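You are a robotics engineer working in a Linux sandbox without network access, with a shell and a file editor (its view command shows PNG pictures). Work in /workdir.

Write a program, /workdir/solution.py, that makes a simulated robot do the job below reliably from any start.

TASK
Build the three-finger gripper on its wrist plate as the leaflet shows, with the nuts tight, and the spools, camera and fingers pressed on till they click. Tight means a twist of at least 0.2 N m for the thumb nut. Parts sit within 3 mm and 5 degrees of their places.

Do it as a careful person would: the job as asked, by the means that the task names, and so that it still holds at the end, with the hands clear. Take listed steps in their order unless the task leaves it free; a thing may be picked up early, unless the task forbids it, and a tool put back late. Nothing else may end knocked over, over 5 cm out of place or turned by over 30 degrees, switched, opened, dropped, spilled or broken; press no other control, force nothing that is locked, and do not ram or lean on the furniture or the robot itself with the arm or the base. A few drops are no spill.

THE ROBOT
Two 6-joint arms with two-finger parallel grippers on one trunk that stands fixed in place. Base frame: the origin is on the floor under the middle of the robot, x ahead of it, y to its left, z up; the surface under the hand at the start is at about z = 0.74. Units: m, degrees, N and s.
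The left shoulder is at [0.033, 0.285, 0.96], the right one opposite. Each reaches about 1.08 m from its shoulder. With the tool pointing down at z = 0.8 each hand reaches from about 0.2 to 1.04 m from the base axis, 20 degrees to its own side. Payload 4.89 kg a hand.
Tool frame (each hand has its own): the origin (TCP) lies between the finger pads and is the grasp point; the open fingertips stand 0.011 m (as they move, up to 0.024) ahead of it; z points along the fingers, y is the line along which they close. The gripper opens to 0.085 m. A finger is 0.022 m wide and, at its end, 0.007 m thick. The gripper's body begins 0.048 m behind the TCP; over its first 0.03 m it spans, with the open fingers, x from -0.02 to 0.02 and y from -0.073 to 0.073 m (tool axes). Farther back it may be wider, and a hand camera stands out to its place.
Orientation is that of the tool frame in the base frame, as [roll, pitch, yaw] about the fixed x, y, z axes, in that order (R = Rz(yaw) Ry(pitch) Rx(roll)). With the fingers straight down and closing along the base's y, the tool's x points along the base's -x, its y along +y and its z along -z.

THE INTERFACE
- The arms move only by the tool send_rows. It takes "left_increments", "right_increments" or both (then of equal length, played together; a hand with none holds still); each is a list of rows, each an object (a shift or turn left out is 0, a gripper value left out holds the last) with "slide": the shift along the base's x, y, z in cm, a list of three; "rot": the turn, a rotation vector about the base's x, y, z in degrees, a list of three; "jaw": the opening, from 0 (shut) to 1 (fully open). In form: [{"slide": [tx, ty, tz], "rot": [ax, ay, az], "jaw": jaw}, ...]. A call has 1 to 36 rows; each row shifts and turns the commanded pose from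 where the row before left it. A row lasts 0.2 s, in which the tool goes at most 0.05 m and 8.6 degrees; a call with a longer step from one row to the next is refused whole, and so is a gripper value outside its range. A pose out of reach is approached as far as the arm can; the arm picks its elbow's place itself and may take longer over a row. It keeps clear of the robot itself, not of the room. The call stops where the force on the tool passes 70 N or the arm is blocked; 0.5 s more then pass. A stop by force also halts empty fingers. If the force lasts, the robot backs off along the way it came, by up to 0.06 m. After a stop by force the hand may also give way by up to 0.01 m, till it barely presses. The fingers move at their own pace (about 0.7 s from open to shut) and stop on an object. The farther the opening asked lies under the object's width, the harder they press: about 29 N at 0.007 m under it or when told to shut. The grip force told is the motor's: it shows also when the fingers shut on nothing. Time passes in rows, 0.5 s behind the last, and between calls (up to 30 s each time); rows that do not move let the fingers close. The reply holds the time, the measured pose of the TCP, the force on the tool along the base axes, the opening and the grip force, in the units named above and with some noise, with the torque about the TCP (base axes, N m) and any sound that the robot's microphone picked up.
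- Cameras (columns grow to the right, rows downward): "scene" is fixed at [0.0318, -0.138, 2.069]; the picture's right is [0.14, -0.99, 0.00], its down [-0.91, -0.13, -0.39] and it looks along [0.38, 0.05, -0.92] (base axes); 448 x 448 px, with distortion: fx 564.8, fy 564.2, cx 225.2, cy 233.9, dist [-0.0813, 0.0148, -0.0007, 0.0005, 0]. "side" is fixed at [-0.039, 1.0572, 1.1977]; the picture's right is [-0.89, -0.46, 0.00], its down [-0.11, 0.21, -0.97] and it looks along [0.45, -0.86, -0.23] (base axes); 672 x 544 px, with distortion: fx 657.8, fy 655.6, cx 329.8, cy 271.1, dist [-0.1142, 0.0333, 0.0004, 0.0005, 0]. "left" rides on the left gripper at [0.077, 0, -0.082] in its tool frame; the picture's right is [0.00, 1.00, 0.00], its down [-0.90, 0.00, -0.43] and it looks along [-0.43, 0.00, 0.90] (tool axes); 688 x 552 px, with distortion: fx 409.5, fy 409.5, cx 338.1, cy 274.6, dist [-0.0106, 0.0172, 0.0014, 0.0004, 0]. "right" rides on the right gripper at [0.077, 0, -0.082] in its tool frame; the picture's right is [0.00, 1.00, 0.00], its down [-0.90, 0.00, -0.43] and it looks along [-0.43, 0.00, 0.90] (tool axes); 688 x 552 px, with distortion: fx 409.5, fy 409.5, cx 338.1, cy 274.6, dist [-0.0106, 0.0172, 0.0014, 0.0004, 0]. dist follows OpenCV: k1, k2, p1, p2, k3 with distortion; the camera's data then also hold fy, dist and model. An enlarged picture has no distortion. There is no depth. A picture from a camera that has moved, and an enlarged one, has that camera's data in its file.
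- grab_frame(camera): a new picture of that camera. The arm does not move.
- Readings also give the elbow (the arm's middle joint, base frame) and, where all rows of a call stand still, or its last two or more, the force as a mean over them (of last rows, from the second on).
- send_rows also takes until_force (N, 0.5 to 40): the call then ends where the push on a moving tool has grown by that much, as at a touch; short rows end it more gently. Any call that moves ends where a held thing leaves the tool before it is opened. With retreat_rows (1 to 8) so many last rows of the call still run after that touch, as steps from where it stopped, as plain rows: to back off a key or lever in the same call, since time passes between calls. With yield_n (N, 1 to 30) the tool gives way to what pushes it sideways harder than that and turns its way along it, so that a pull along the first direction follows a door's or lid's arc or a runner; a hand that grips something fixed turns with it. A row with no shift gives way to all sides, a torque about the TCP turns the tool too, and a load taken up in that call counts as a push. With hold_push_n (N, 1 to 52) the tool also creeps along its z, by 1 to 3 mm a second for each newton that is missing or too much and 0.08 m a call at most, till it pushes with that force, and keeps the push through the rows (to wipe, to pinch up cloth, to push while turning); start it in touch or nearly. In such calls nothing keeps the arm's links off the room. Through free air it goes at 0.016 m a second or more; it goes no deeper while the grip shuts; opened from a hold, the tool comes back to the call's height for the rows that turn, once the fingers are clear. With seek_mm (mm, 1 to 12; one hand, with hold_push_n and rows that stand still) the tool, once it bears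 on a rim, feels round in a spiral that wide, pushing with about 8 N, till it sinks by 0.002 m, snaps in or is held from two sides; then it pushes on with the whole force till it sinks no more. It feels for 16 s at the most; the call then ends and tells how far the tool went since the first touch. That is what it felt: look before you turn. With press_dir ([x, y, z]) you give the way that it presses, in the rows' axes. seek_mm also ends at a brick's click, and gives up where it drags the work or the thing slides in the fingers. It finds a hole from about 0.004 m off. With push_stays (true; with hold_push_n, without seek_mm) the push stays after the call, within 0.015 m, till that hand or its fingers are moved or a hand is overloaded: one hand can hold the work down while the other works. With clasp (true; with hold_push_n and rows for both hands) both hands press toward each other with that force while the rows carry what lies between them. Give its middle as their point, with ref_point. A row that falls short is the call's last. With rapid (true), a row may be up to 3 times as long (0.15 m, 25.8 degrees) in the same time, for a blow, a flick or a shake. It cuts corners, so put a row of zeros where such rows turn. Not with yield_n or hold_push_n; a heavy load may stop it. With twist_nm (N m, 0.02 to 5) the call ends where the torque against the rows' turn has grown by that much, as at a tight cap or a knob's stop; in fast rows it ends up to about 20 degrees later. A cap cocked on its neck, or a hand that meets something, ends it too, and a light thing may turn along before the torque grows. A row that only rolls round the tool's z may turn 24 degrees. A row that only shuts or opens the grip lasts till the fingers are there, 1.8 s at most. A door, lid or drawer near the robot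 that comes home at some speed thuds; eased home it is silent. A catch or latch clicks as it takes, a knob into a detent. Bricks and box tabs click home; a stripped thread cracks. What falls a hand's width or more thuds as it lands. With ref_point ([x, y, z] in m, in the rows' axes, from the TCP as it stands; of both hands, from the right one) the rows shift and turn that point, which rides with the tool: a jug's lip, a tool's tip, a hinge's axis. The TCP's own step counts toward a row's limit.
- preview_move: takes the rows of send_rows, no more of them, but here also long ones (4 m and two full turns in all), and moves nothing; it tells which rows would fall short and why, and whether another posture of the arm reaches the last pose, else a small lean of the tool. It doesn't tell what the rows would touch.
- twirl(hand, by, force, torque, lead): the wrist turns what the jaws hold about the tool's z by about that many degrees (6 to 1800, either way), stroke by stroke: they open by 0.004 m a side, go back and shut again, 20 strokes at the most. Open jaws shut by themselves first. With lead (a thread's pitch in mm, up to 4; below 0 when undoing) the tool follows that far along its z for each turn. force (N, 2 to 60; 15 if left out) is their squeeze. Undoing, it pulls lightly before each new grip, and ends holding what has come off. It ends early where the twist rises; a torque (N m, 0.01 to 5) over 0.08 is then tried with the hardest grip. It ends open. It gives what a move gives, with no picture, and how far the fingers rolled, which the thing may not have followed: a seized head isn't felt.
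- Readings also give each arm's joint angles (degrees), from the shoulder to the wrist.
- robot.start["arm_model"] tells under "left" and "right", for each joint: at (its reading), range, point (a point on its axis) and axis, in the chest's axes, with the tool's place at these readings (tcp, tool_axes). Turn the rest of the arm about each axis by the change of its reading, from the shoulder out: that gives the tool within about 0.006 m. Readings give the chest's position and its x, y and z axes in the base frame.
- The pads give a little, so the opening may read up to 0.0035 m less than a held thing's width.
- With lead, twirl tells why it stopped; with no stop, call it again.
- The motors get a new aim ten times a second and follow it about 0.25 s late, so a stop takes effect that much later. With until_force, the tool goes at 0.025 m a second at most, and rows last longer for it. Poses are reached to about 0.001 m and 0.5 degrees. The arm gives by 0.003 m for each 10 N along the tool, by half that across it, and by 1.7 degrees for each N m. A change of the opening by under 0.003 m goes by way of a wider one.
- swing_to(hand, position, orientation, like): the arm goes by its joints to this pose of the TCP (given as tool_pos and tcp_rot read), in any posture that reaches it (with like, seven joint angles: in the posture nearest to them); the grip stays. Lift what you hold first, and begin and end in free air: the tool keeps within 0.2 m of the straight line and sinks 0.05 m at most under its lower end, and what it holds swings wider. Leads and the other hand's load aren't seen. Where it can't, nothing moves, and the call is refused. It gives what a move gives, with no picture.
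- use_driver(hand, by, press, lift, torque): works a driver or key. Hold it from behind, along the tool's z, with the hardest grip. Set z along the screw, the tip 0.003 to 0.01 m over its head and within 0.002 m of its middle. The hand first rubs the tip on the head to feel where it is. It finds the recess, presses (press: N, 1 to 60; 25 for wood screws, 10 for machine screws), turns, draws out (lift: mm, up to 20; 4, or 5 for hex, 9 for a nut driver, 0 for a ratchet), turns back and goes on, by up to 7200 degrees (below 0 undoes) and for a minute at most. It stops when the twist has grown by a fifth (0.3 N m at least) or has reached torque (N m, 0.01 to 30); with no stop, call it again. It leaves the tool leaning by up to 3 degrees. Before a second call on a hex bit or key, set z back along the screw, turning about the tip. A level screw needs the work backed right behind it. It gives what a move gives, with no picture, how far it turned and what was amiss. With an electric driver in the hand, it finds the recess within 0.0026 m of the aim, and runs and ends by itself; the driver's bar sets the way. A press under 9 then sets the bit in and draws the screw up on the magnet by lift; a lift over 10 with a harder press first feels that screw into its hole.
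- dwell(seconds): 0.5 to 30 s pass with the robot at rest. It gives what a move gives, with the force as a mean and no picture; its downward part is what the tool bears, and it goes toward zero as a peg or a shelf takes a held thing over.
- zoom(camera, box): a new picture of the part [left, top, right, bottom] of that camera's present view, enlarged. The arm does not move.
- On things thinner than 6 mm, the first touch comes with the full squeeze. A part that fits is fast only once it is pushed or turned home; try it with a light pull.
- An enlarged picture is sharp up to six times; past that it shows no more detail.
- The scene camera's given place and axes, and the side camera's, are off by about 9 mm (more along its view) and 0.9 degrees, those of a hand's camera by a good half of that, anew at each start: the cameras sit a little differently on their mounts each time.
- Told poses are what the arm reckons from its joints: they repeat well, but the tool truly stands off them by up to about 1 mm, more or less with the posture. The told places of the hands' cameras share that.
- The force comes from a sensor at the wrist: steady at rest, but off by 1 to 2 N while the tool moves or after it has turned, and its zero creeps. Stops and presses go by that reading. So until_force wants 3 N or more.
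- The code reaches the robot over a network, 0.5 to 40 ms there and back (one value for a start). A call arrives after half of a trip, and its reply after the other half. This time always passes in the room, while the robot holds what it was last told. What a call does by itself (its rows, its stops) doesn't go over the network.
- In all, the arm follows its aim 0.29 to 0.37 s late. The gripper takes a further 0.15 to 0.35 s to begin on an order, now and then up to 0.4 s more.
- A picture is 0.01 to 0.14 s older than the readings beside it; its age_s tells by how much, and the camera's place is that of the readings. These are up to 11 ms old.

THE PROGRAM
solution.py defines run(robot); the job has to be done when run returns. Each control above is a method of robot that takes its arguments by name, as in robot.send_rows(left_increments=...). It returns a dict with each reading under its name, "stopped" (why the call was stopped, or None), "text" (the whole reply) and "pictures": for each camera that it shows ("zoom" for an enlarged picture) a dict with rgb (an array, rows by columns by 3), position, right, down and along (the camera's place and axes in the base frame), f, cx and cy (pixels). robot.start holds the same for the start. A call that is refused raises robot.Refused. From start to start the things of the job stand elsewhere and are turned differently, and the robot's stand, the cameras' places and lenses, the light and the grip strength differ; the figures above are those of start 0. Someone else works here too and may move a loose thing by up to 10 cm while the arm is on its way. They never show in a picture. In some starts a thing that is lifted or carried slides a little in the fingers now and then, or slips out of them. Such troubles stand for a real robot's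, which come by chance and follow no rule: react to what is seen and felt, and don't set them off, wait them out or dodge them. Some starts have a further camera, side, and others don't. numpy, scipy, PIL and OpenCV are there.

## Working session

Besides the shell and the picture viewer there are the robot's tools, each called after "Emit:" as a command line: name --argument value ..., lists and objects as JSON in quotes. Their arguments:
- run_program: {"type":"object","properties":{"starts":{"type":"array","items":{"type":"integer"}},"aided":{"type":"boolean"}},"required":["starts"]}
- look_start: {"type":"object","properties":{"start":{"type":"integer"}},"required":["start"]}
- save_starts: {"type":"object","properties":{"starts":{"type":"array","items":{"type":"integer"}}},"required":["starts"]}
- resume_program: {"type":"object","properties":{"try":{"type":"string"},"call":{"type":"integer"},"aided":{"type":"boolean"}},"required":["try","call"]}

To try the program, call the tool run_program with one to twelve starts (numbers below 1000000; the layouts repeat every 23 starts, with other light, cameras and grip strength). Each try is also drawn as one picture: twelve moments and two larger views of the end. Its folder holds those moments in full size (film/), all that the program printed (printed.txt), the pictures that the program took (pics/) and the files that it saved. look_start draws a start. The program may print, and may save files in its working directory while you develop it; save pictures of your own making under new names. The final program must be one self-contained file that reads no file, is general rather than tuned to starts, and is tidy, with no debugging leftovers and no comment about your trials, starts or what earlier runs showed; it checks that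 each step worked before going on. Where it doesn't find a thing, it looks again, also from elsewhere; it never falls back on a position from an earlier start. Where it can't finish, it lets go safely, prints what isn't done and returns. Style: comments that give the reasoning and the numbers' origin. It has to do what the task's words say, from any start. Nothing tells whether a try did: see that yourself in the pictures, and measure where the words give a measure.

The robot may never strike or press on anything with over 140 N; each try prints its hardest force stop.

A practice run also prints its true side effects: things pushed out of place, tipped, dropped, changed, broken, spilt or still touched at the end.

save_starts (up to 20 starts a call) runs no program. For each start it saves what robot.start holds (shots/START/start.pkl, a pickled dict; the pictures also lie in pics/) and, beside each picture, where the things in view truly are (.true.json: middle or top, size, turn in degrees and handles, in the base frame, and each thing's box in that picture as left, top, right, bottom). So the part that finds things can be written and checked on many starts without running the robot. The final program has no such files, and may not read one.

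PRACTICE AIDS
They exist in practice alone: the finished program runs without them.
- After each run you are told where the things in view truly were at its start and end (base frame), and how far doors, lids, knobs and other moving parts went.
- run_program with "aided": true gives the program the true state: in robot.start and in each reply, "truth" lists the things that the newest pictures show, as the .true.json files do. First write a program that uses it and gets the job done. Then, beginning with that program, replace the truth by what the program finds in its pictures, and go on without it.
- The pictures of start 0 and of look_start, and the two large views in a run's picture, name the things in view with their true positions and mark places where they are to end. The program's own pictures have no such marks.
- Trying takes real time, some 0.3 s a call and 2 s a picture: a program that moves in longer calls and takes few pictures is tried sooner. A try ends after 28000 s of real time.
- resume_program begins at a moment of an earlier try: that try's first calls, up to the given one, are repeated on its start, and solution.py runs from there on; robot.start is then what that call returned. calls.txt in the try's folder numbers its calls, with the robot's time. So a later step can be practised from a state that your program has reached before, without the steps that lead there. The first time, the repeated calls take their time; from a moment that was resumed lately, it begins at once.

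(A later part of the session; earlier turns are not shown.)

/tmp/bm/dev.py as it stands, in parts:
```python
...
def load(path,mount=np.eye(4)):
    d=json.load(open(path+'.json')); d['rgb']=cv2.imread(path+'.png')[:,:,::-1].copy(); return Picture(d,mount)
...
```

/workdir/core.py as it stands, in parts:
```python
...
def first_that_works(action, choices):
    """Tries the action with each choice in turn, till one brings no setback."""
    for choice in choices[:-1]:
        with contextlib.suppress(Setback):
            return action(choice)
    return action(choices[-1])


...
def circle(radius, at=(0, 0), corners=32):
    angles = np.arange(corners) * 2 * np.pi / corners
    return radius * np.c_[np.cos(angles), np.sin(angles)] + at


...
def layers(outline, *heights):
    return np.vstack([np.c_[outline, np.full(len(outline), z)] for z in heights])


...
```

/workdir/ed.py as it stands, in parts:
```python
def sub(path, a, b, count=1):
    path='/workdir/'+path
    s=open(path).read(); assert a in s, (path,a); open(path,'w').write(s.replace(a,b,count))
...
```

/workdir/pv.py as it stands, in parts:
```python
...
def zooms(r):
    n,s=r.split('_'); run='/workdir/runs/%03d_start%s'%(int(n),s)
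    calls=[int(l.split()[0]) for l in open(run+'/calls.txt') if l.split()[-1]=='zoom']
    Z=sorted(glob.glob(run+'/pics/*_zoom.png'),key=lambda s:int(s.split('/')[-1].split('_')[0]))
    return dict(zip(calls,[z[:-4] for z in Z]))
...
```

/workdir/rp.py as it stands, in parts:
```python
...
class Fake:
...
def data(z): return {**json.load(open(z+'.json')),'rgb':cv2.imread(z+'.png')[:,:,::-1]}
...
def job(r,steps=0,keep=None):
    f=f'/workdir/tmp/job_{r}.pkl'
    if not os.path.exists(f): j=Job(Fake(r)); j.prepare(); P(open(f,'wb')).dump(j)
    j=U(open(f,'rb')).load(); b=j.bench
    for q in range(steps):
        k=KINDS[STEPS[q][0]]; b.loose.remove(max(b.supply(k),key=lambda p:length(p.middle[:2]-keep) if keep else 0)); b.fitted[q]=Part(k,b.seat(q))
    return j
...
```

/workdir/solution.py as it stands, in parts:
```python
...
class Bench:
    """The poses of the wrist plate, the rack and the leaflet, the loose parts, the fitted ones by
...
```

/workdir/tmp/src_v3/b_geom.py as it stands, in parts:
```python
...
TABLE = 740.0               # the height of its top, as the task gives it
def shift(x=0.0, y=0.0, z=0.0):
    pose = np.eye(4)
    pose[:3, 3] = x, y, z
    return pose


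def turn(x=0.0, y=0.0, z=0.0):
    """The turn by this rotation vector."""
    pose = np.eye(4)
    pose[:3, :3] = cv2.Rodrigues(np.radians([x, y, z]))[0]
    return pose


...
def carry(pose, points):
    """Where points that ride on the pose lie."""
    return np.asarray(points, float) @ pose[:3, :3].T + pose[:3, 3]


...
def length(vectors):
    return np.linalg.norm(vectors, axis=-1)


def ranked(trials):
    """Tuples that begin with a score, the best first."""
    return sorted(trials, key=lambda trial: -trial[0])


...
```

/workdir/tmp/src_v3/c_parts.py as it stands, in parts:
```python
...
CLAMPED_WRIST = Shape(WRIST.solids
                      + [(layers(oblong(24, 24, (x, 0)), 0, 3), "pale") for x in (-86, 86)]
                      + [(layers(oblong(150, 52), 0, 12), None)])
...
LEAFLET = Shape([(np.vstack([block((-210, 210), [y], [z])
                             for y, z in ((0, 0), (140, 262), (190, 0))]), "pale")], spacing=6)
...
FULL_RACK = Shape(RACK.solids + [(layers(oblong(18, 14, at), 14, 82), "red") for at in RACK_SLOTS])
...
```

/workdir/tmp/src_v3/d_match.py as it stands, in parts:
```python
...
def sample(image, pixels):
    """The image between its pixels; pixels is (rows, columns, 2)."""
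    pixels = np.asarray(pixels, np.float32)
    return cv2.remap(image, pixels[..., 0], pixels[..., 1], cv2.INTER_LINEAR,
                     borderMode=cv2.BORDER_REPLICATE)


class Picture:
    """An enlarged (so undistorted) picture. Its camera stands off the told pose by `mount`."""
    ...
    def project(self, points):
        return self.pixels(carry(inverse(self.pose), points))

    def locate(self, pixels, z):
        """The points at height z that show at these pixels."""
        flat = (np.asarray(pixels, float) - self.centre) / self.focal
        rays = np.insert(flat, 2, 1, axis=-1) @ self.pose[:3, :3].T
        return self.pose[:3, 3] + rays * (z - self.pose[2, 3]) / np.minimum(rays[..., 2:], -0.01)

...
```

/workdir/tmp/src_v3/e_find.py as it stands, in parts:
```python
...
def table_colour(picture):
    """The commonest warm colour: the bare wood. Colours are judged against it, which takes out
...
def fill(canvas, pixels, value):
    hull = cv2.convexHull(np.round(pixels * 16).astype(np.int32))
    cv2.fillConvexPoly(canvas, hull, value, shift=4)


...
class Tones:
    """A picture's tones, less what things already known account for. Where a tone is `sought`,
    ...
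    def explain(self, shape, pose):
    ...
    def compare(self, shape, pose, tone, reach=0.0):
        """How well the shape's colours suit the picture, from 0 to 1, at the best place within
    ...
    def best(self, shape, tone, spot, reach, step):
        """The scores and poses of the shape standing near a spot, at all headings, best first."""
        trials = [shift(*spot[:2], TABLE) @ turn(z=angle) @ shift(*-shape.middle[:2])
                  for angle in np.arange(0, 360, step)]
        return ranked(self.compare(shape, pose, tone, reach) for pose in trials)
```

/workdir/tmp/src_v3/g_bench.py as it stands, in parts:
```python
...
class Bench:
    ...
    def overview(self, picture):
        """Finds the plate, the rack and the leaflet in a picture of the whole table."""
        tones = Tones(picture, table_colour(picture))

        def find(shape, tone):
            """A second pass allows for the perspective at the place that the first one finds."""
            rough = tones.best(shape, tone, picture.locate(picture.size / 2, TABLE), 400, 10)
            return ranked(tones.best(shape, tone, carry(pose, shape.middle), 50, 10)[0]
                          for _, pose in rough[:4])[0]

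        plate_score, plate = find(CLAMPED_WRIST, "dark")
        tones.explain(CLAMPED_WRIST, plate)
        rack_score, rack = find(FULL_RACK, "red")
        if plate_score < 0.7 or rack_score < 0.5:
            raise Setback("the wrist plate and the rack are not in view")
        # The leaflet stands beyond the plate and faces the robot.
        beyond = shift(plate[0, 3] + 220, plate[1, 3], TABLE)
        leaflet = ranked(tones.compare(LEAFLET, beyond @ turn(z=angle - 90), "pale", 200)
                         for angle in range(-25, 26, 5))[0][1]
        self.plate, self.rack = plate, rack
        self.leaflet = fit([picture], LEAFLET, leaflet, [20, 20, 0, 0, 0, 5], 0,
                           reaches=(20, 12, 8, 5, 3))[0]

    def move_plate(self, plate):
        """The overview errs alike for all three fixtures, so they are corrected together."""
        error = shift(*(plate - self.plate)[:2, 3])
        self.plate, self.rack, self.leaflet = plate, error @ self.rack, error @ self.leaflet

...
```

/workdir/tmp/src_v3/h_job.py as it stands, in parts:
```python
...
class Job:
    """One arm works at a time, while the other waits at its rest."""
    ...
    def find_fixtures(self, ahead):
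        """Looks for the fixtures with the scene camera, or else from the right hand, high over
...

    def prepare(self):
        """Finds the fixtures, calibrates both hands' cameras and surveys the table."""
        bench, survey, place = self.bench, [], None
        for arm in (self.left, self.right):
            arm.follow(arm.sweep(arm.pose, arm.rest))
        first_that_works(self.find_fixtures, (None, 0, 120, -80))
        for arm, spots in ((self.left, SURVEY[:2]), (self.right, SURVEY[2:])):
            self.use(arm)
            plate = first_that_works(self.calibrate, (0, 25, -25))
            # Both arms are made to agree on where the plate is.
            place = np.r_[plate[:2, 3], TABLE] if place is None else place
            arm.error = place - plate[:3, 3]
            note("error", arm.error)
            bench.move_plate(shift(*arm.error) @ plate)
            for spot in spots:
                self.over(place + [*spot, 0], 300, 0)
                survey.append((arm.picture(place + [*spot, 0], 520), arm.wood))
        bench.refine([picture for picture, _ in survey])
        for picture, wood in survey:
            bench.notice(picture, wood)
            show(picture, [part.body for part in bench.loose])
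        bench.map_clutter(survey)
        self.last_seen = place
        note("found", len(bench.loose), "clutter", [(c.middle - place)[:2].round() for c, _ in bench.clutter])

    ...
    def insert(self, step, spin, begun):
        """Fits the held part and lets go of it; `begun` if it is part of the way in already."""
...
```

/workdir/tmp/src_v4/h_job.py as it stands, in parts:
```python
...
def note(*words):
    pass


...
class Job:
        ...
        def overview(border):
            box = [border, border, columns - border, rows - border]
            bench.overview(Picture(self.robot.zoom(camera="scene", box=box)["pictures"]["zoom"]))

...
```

```bash
cd /workdir && export OMP_NUM_THREADS=1 && grep -n "^def " src/b_geom.py src/c_parts.py && grep -n "def ring\|def circle\|def disc\|def layers" -A6 src/*.py && cat > /tmp/t22.py <<'E'
import sys,time,glob; sys.path.insert(0,'/workdir')
from rp import *
seen=pickle.load(open('/tmp/scenes.pkl','rb')); items=list(seen.items())+[(-92017,zooms('27_92017')[5])]
def undist(z):
    d=data(os.path.dirname(z)+'/000_scene'); K=np.array([[d['f'],0,d['cx']],[0,d.get('fy',d['f']),d['cy']],[0,0,1]])
    d['rgb']=cv2.undistort(np.ascontiguousarray(d['rgb']),K,np.array(d.get('dist',[0]*5),float)); return d
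a=np.radians(np.arange(0,360,5))
for n,z in items[int(sys.argv[1])::2]:
    out=[]; ref=None
    for picture in (Picture(data(z)),Picture(undist(z))):
        tones=Tones(picture,table_colour(picture))
        labels,c=ndimage.label(ndimage.binary_opening(tones.maps['any']<0.5,iterations=2)); big=labels==np.bincount(labels.ravel())[1:].argmax()+1
        m=np.zeros(big.shape,np.uint8); core.fill(m,np.argwhere(big)[:,::-1],1); tones.maps['dark']*=m
        def find(shape, tone):
            rough = tones.best(shape, tone, picture.locate(picture.size / 2, TABLE), 400, 10)
            return ranked(tones.best(shape, tone, carry(pose, shape.middle), 50, 10)[0] for _, pose in rough[:4])[0]
        s,pl=find(CLAMPED_WRIST,'dark'); tones.explain(CLAMPED_WRIST,pl); rs,rack=find(FULL_RACK,'red')
        beyond = shift(pl[0, 3] + 220, pl[1, 3], TABLE)
        ls,lf = ranked(tones.compare(LEAFLET, beyond @ turn(z=angle - 90), "pale", 200) for angle in range(-25, 26, 5))[0]
        fr=[1-sample(tones.maps['any'],picture.project(carry(pl,np.c_[r*np.cos(a),r*np.sin(a),0*a]))[None]).mean() for r in (120,150)]
        v=np.array([pl[:2,3],rack[:2,3],lf[:2,3]]); ref=v if ref is None else ref
        out.append('p%.2f r%.2f l%.2f free %.2f %.2f %s'%(s,rs,ls,*fr,length(v-ref).round()))
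    print(n,*out,sep=' | ',flush=True)
E
(timeout 150 python /tmp/t22.py 0 > /tmp/o0 & timeout 150 python /tmp/t22.py 1 > /tmp/o1; wait); cat /tmp/o0 /tmp/o1
```

```text
src/b_geom.py:10:def shift(x=0.0, y=0.0, z=0.0):
src/b_geom.py:16:def turn(x=0.0, y=0.0, z=0.0):
src/b_geom.py:23:def inverse(pose):
src/b_geom.py:30:def carry(pose, points):
src/b_geom.py:35:def nudged(pose, step, about=(0, 0, 0)):
src/b_geom.py:41:def turn_between(a, b):
src/b_geom.py:46:def turn_onto(a, b):
src/b_geom.py:52:def azimuth(vector):
src/b_geom.py:56:def near(a, b, distance, angle):
src/b_geom.py:60:def heading(pose):
src/b_geom.py:65:def lean(pose):
src/b_geom.py:70:def wrap(angle):
src/b_geom.py:74:def length(vectors):
src/b_geom.py:78:def ranked(trials):
src/b_geom.py:83:def circle(radius, at=(0, 0), corners=32):
src/b_geom.py:88:def oblong(width, depth, at=(0, 0)):
src/b_geom.py:92:def rounded(outline, radius):
src/b_geom.py:104:def layers(outline, *heights):
src/b_geom.py:108:def lathe(*profile, at=(0, 0)):
src/b_geom.py:113:def block(xs, ys, zs):
src/b_geom.py:185:def gap(some, others, enough=30.0):
src/b_geom.py:195:def in_sight(eye, points, things, grown=0.0):
src/b_geom.py:208:def grounded(shape, pose):
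src/c_parts.py:13:def tip_ahead(opening):
src/c_parts.py:18:def jaw_shapes():
src/c_parts.py:40:def jaw_bodies(tool, opening):
src/c_parts.py:45:def lowest_tip(tool, opening):
src/c_parts.py:49:def hand_room(tool, opening, things, enough):
src/c_parts.py:76:def bore(radius, top, chamfer=0.8):
src/c_parts.py:116:def finger_shape(width):
src/b_geom.py:83:def circle(radius, at=(0, 0), corners=32):
src/b_geom.py-84-    angles = np.arange(corners) * 2 * np.pi / corners
src/b_geom.py-85-    return radius * np.c_[np.cos(angles), np.sin(angles)] + at
src/b_geom.py-86-
src/b_geom.py-87-
src/b_geom.py-88-def oblong(width, depth, at=(0, 0)):
src/b_geom.py-89-    return np.array([[-1, -1], [1, -1], [1, 1], [-1, 1]]) * [width / 2, depth / 2] + at
--
src/b_geom.py:104:def layers(outline, *heights):
src/b_geom.py-105-    return np.vstack([np.c_[outline, np.full(len(outline), z)] for z in heights])
src/b_geom.py-106-
src/b_geom.py-107-
src/b_geom.py-108-def lathe(*profile, at=(0, 0)):
src/b_geom.py-109-    """The points of a round solid, from pairs of radius and height."""
src/b_geom.py-110-    return np.vstack([layers(circle(radius, at), z) for radius, z in profile])
0 | p0.92 r0.79 l0.77 free 0.97 0.88 [0. 0. 0.] | p0.92 r0.79 l0.76 free 0.97 0.89 [2. 1. 2.]
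12 | p0.93 r0.72 l0.77 free 0.83 0.80 [0. 0. 0.] | p0.92 r0.72 l0.78 free 0.84 0.81 [1. 3. 2.]
5 | p0.91 r0.69 l0.77 free 0.91 0.88 [0. 0. 0.] | p0.90 r0.69 l0.74 free 0.91 0.89 [ 3.  3. 18.]
23 | p0.93 r0.76 l0.77 free 0.97 0.88 [0. 0. 0.] | p0.92 r0.77 l0.80 free 0.97 0.88 [2. 1. 1.]
1 | p0.92 r0.73 l0.79 free 0.93 0.85 [0. 0. 0.] | p0.89 r0.74 l0.79 free 0.95 0.85 [4. 1. 3.]
13 | p0.92 r0.75 l0.74 free 0.86 0.77 [0. 0. 0.] | p0.92 r0.76 l0.75 free 0.87 0.77 [ 1.  1. 82.]
4 | p0.94 r0.75 l0.83 free 0.96 0.80 [0. 0. 0.] | p0.93 r0.77 l0.84 free 0.96 0.82 [1. 2. 6.]
7 | p0.93 r0.76 l0.85 free 1.00 0.83 [0. 0. 0.] | p0.93 r0.59 l0.83 free 1.00 0.79 [0. 1. 1.]
101 | p0.89 r0.74 l0.76 free 0.82 0.78 [0. 0. 0.] | p0.87 r0.75 l0.76 free 0.82 0.80 [1. 1. 2.]
15 | p0.93 r0.74 l0.77 free 0.91 0.89 [0. 0. 0.] | p0.91 r0.72 l0.77 free 0.92 0.89 [2. 1. 2.]
17 | p0.89 r0.71 l0.76 free 0.96 0.93 [0. 0. 0.] | p0.89 r0.73 l0.70 free 0.97 0.94 [ 4.  0. 47.]
19 | p0.88 r0.75 l0.75 free 0.70 0.67 [0. 0. 0.] | p0.88 r0.73 l0.76 free 0.72 0.67 [2. 1. 0.]
303 | p0.90 r0.71 l0.77 free 0.96 0.77 [0. 0. 0.] | p0.88 r0.71 l0.77 free 0.96 0.78 [2. 1. 1.]
1234 | p0.92 r0.69 l0.78 free 0.92 0.89 [0. 0. 0.] | p0.91 r0.68 l0.79 free 0.92 0.84 [2. 4. 2.]
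21 | p0.90 r0.73 l0.75 free 0.96 0.92 [0. 0. 0.] | p0.88 r0.72 l0.76 free 0.96 0.92 [1. 1. 1.]
2718 | p0.95 r0.76 l0.83 free 0.96 0.80 [0. 0. 0.] | p0.94 r0.78 l0.77 free 0.95 0.80 [1. 1. 5.]
32 | p0.90 r0.74 l0.76 free 0.82 0.78 [0. 0. 0.] | p0.88 r0.71 l0.77 free 0.82 0.78 [1. 3. 3.]
5005 | p0.90 r0.70 l0.75 free 0.95 0.89 [0. 0. 0.] | p0.87 r0.68 l0.76 free 0.96 0.89 [1. 2. 4.]
7777 | p0.89 r0.66 l0.77 free 0.88 0.76 [0. 0. 0.] | p0.88 r0.66 l0.77 free 0.88 0.77 [1. 2. 1.]
115018 | p0.95 r0.70 l0.79 free 0.85 0.75 [0. 0. 0.] | p0.93 r0.70 l0.79 free 0.85 0.75 [2. 1. 1.]
13806 | p0.93 r0.76 l0.75 free 0.91 0.92 [0. 0. 0.] | p0.92 r0.77 l0.75 free 0.91 0.93 [1. 3. 3.]
20709 | p0.87 r0.65 l0.79 free 0.80 0.80 [0. 0. 0.] | p0.85 r0.65 l0.78 free 0.80 0.81 [2. 2. 2.]
23010 | p0.89 r0.66 l0.77 free 1.00 0.91 [0. 0. 0.] | p0.89 r0.67 l0.80 free 1.00 0.91 [1. 4. 3.]
46012 | p0.91 r0.77 l0.81 free 0.82 0.82 [0. 0. 0.] | p0.89 r0.77 l0.85 free 0.82 0.82 [1. 1. 6.]
6902 | p0.94 r0.73 l0.77 free 0.89 0.85 [0. 0. 0.] | p0.93 r0.72 l0.78 free 0.89 0.86 [2. 1. 1.]
-92017 | p0.94 r0.84 l0.73 free 0.97 0.94 [0. 0. 0.] | p0.88 r0.72 l0.78 free 0.89 0.92 [ 14.  20. 145.]
11 | p0.93 r0.73 l0.77 free 0.94 0.92 [0. 0. 0.] | p0.91 r0.73 l0.76 free 0.94 0.92 [1. 1. 2.]
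2 | p0.93 r0.74 l0.76 free 0.90 0.85 [0. 0. 0.] | p0.92 r0.75 l0.77 free 0.90 0.85 [2. 2. 1.]
9 | p0.91 r0.75 l0.76 free 0.82 0.77 [0. 0. 0.] | p0.90 r0.74 l0.76 free 0.82 0.79 [3. 1. 4.]
25 | p0.94 r0.77 l0.72 free 0.88 0.85 [0. 0. 0.] | p0.93 r0.76 l0.73 free 0.91 0.86 [3. 1. 4.]
10 | p0.92 r0.63 l0.90 free 0.97 0.92 [0. 0. 0.] | p0.90 r0.37 l0.88 free 0.97 0.88 [ 2. 58.  2.]
3 | p0.94 r0.69 l0.79 free 0.93 0.79 [0. 0. 0.] | p0.93 r0.67 l0.77 free 0.92 0.77 [1. 2. 1.]
6 | p0.94 r0.73 l0.77 free 0.91 0.93 [0. 0. 0.] | p0.93 r0.73 l0.77 free 0.90 0.93 [2. 1. 1.]
8 | p0.88 r0.70 l0.77 free 1.00 0.79 [0. 0. 0.] | p0.88 r0.70 l0.73 free 1.00 0.80 [ 3.  3. 29.]
14 | p0.95 r0.74 l0.75 free 0.94 0.90 [0. 0. 0.] | p0.93 r0.76 l0.73 free 0.94 0.90 [1. 2. 5.]
16 | p0.94 r0.72 l0.77 free 1.00 0.94 [0. 0. 0.] | p0.94 r0.72 l0.73 free 0.99 0.95 [1. 2. 3.]
18 | p0.91 r0.72 l0.75 free 0.84 0.74 [0. 0. 0.] | p0.89 r0.76 l0.75 free 0.85 0.74 [1. 0. 2.]
202 | p0.92 r0.79 l0.76 free 0.85 0.73 [0. 0. 0.] | p0.92 r0.79 l0.71 free 0.84 0.74 [ 2.  1. 28.]
404 | p0.93 r0.67 l0.81 free 0.88 0.81 [0. 0. 0.] | p0.92 r0.67 l0.86 free 0.88 0.82 [2. 2. 2.]
20 | p0.94 r0.73 l0.77 free 0.96 0.88 [0. 0. 0.] | p0.93 r0.75 l0.79 free 0.96 0.88 [1. 1. 0.]
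22 | p0.92 r0.74 l0.75 free 0.84 0.87 [0. 0. 0.] | p0.90 r0.73 l0.78 free 0.85 0.87 [2. 1. 2.]
3141 | p0.95 r0.72 l0.76 free 0.87 0.80 [0. 0. 0.] | p0.95 r0.74 l0.85 free 0.87 0.80 [ 1.  1. 11.]
42 | p0.90 r0.74 l0.83 free 0.73 0.70 [0. 0. 0.] | p0.89 r0.74 l0.86 free 0.74 0.68 [ 1.  1. 10.]
517 | p0.94 r0.71 l0.76 free 0.94 0.93 [0. 0. 0.] | p0.92 r0.72 l0.75 free 0.95 0.94 [2. 2. 2.]
9001 | p0.94 r0.74 l0.76 free 0.99 0.80 [0. 0. 0.] | p0.92 r0.77 l0.74 free 0.99 0.80 [0. 3. 1.]
11505 | p0.94 r0.73 l0.74 free 0.92 0.89 [0. 0. 0.] | p0.94 r0.75 l0.73 free 0.92 0.90 [2. 1. 0.]
16107 | p0.91 r0.73 l0.76 free 1.00 0.82 [0. 0. 0.] | p0.91 r0.73 l0.77 free 1.00 0.82 [2. 3. 1.]
2300 | p0.93 r0.78 l0.77 free 0.97 0.89 [0. 0. 0.] | p0.92 r0.79 l0.77 free 0.97 0.89 [1. 2. 1.]
4601 | p0.91 r0.73 l0.77 free 0.93 0.86 [0. 0. 0.] | p0.89 r0.73 l0.77 free 0.93 0.85 [2. 2. 5.]
69016 | p0.93 r0.71 l0.76 free 0.99 0.95 [0. 0. 0.] | p0.93 r0.71 l0.75 free 0.99 0.95 [1. 1. 1.]
92017 | p0.89 r0.44 l0.60 free 0.10 0.32 [0. 0. 0.] | p0.88 r0.72 l0.78 free 0.89 0.92 [286. 362. 386.]
```

```bash
cd /workdir && export OMP_NUM_THREADS=1 && grep -n "prepare" src/*.py *.py | grep -v "^core.py\|^solution.py" ; python - <<'E'
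from ed import *
sub('src/g_bench.py','''        tones = Tones(picture, table_colour(picture))

        def find(''','''        tones = Tones(picture, table_colour(picture))
        # The robot is as dark as the plate, which is therefore sought only amid the bare wood.
        patches = ndimage.label(ndimage.binary_opening(tones.maps["any"] < 0.5, iterations=2))[0]
        largest = np.bincount(patches[patches > 0], minlength=1).argmax()
        table = np.zeros(patches.shape, np.uint8)
        fill(table, np.argwhere(patches == largest)[:, ::-1], 1)
        tones.maps["dark"] *= table

        def find(''')
sub('src/g_bench.py','''        if plate_score < 0.7 or rack_score < 0.5:
''','''        # The plate has mostly wood round it, unlike a piece of an arm that is in the way.
        ring = picture.project(carry(plate, layers(circle(120), 0)))
        crowded = sample(tones.maps["any"], ring[None]).mean() > 0.5
        if plate_score < 0.7 or rack_score < 0.5 or crowded:
''')
sub('src/h_job.py','''    def prepare(self):
        """Finds the fixtures, calibrates both hands' cameras and surveys the table."""
''','''    def prepare(self, ahead):
        """Finds the fixtures, calibrates both hands' cameras and surveys the table."""
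''')
sub('src/h_job.py','''        first_that_works(self.find_fixtures, (None, 0, 120, -80))
''','''        self.find_fixtures(ahead)
''')
sub('src/h_job.py','''            arm.error = place - plate[:3, 3]
            note("error", arm.error)
            bench.move_plate(shift(*arm.error) @ plate)
''','''            arm.error = arm.error + place - plate[:3, 3]
            note("error", arm.error)
            bench.move_plate(shift(*place - plate[:3, 3]) @ plate)
''')
E
tail -75 src/h_job.py; cat build.sh
```

```text
src/h_job.py:150:    def prepare(self):
src/h_job.py:731:        job.prepare()
hooked.py:1399:    def prepare(self):
hooked.py:1980:        job.prepare()
rp.py:1:"""Replays prepare() on the pictures of a clean run."""
rp.py:26:    if not os.path.exists(f): j=Job(Fake(r)); j.prepare(); P(open(f,'wb')).dump(j)
x_drops.py:3:    job = Job(robot); job.prepare(); bench = job.bench
x_over.py:15:Job.prepare = _prep
        plan = self.choose(bench.supply(kind), seat)
        if not plan:
            return self.dislodge(bench.supply(kind))
        arm, part, grip, width, spin = plan
        note(kind.name, arm.name, part.pose[:3, 3], "merit", "width", width, "yaw", heading(part.pose @ grip), "tilt", lean(part.pose @ grip @ DOWN), "SHIFT" * (spin is None))
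        begun = spin is not None and part.is_at(raised(seat, part.pose[2, 3]))
        self.use(arm)
        self.take(part, grip, width, lift=not begun)
        if spin is None:
            self.put_down()
        else:
            self.insert(step, spin, begun)

    def confirm(self, kind, step):
        """Looks at the seat if a part was last seen there. Returns whether the step is done."""
        bench, seat = self.bench, self.bench.seat(step)
        if not self.held and length((self.last_seen - seat[:3, 3])[:2]) < 25:
            part = self.sight(kind, seat)
            if part and self.fast and part.is_at(seat):
                bench.fitted[step] = Part(kind, seat)
            elif part:
                bench.add(part)
        return step in bench.fitted

    @contextlib.contextmanager
    def attempt(self, name):
        """Reports a setback, and goes on."""
        try:
            yield
        except Setback as why:
            print(f"{name}: {why}")
            note("  SETBACK", why, self.arm.pose[:3, 3])
            if self.held and (isinstance(why, Dropped) or not self.arm.gripping):
                with self.attempt(name):
                    self.let_go()

    def step(self, step):
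        """Does one of the leaflet's steps, and sees that it is done."""
        kind = KINDS[STEPS[step][0]]
        self.fast, self.tried, self.stumped = kind.joint == "weight", [], 0
        for _ in range(20):
            if self.stumped == 5 or self.misses[kind] > 3:
                break
            with self.attempt(kind.name):
                if self.held:
                    self.put_down()
                self.advance(kind, step)
            with self.attempt(kind.name):
                if self.confirm(kind, step):
                    return
        raise Setback(f"the {kind.name} could not be fitted")

    def build(self):
        for step in range(len(STEPS)):
            if step not in self.bench.fitted:
                self.step(step)

    def withdraw(self):
        """Puts down what is still held, and takes the hand clear of the work."""
        for _ in range(3):
            with self.attempt("withdrawing"):
                if self.held:
                    self.put_down()
                return self.travel(self.arm.rest)


def run(robot):
    job = Job(robot)
    with job.attempt("Stopped"):
        job.prepare()
        job.build()
    if job.bench.plate is not None:
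        job.withdraw()
    missing = [name for step, (name, _, _) in enumerate(STEPS) if step not in job.bench.fitted]
    print("Not fitted: " + ", ".join(missing) if missing else "The gripper is built.")
#!/bin/bash
# build.sh [extra files]: with extras, the program with its development hooks; else the clean program
cd /workdir; cat src/*.py > hooked.py
grep -v -E '^\s*(note|show|show_all)\(' hooked.py > core.py
if [ $# -gt 0 ]; then cat hooked.py "$@" > solution.py; else cp core.py solution.py; fi
```

```bash
cd /workdir && export OMP_NUM_THREADS=1 && python - <<'E'
from ed import *
sub('src/h_job.py','''        job.prepare()
''','''        # What the scene camera misses or mistakes is looked for again from the right hand.
        first_that_works(job.prepare, (None, 0, 120, -80))
''')
E
./build.sh && cat > /tmp/t23.py <<'E'
import sys,time,glob,itertools; sys.path.insert(0,'/workdir')
from rp import *
if sys.argv[1]=='0':
    seen=pickle.load(open('/tmp/scenes.pkl','rb')); items=list(seen.items())+[(-92017,zooms('27_92017')[5])]
    for n,z in items:
        b=Bench()
        try: b.overview(Picture(data(z))); print(n,b.plate[:2,3].round(),end='; ')
        except Setback as e: print('\n',n,e)
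else:
    j=Job(Fake('27_4601')); first_that_works(j.prepare,(None,0,120,-80)); print(len(j.bench.loose),j.bench.plate[:3,3],j.left.error,j.right.error,flush=True)
    # a mistaken overview, three calibrations in vain, then the look from the hand
    f=Fake('27_92017'); f.Z=itertools.chain(zooms('27_23010').values(),list(zooms('27_92017').values())[1:])
    j=Job(f); first_that_works(j.prepare,(None,0,120,-80)); print(len(j.bench.loose),j.bench.plate[:3,3],j.left.error,j.right.error,flush=True)
    j=Job(Fake('27_92017')); first_that_works(j.prepare,(None,0,120,-80)); print(len(j.bench.loose),j.bench.plate[:3,3],j.left.error,j.right.error,flush=True)
E
(timeout 100 python /tmp/t23.py 0 > /tmp/o0 2>&1 & timeout 100 python /tmp/t23.py 1 > /tmp/o1 2>&1; wait); cat /tmp/o0; echo; cat /tmp/o1; diff tmp/clean_v3.py solution.py; awk 'length>100' solution.py; python -c "
for k,l in enumerate([10,3,4,7,8,11,13,14,15,19,21,22]): print(23*(7001+1303*k)+l,end=', ')"
```

```text
20 [ 507.24 -199.96  740.  ] [ 0.    0.   -0.43] [-0.06  0.26  0.08]
20 [ 505.66 -150.54  740.  ] [ 0.    0.   -0.23] [-0.51 -0.    0.17]
20 [ 505.66 -150.54  740.  ] [ 0.    0.   -0.23] [-0.51 -0.    0.17]
1157a1158,1163
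>         # The robot is as dark as the plate, which is therefore sought only amid the bare wood.
>         patches = ndimage.label(ndimage.binary_opening(tones.maps["any"] < 0.5, iterations=2))[0]
>         largest = np.bincount(patches[patches > 0], minlength=1).argmax()
>         table = np.zeros(patches.shape, np.uint8)
>         fill(table, np.argwhere(patches == largest)[:, ::-1], 1)
>         tones.maps["dark"] *= table
1168c1174,1177
<         if plate_score < 0.7 or rack_score < 0.5:
---
>         # The plate has mostly wood round it, unlike a piece of an arm that is in the way.
>         ring = picture.project(carry(plate, layers(circle(120), 0)))
>         crowded = sample(tones.maps["any"], ring[None]).mean() > 0.5
>         if plate_score < 0.7 or rack_score < 0.5 or crowded:
1398c1407
<     def prepare(self):
---
>     def prepare(self, ahead):
1403c1412
<         first_that_works(self.find_fixtures, (None, 0, 120, -80))
---
>         self.find_fixtures(ahead)
1409,1410c1418,1419
<             arm.error = place - plate[:3, 3]
<             bench.move_plate(shift(*arm.error) @ plate)
---
>             arm.error = arm.error + place - plate[:3, 3]
>             bench.move_plate(shift(*place - plate[:3, 3]) @ plate)
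1953c1962,1963
<         job.prepare()
---
>         # What the scene camera misses or mistakes is looked for again from the right hand.
>         first_that_works(job.prepare, (None, 0, 120, -80))
161033, 190995, 220965, 250937, 280907, 310879, 340850, 370820, 400790, 430763, 460734, 490704, 
```

```bash
cd /workdir && export OMP_NUM_THREADS=1 && sed -i 's/for n,z in items:/for n,z in [i for i in items if i[0] in (23010,92017,-92017,19,42,10,404,20709)]:/' /tmp/t23.py && timeout 60 python -u /tmp/t23.py 0; cmp core.py solution.py && cp solution.py tmp/clean_v4.py
```

```text
10 [ 599. -269.]; 19 [ 534. -167.]; 404 [ 499. -136.]; 42 [ 550. -161.]; 20709 [ 551. -104.]; 23010 [ 614. -260.]; 
 92017 the wrist plate and the rack are not in view
-92017 [ 506. -158.]; 
```

```bash
cd /workdir && cmp solution.py tmp/clean_v4.py && echo same && ls runs | tail -2
```

```text
same
027_start6902
027_start92017
```

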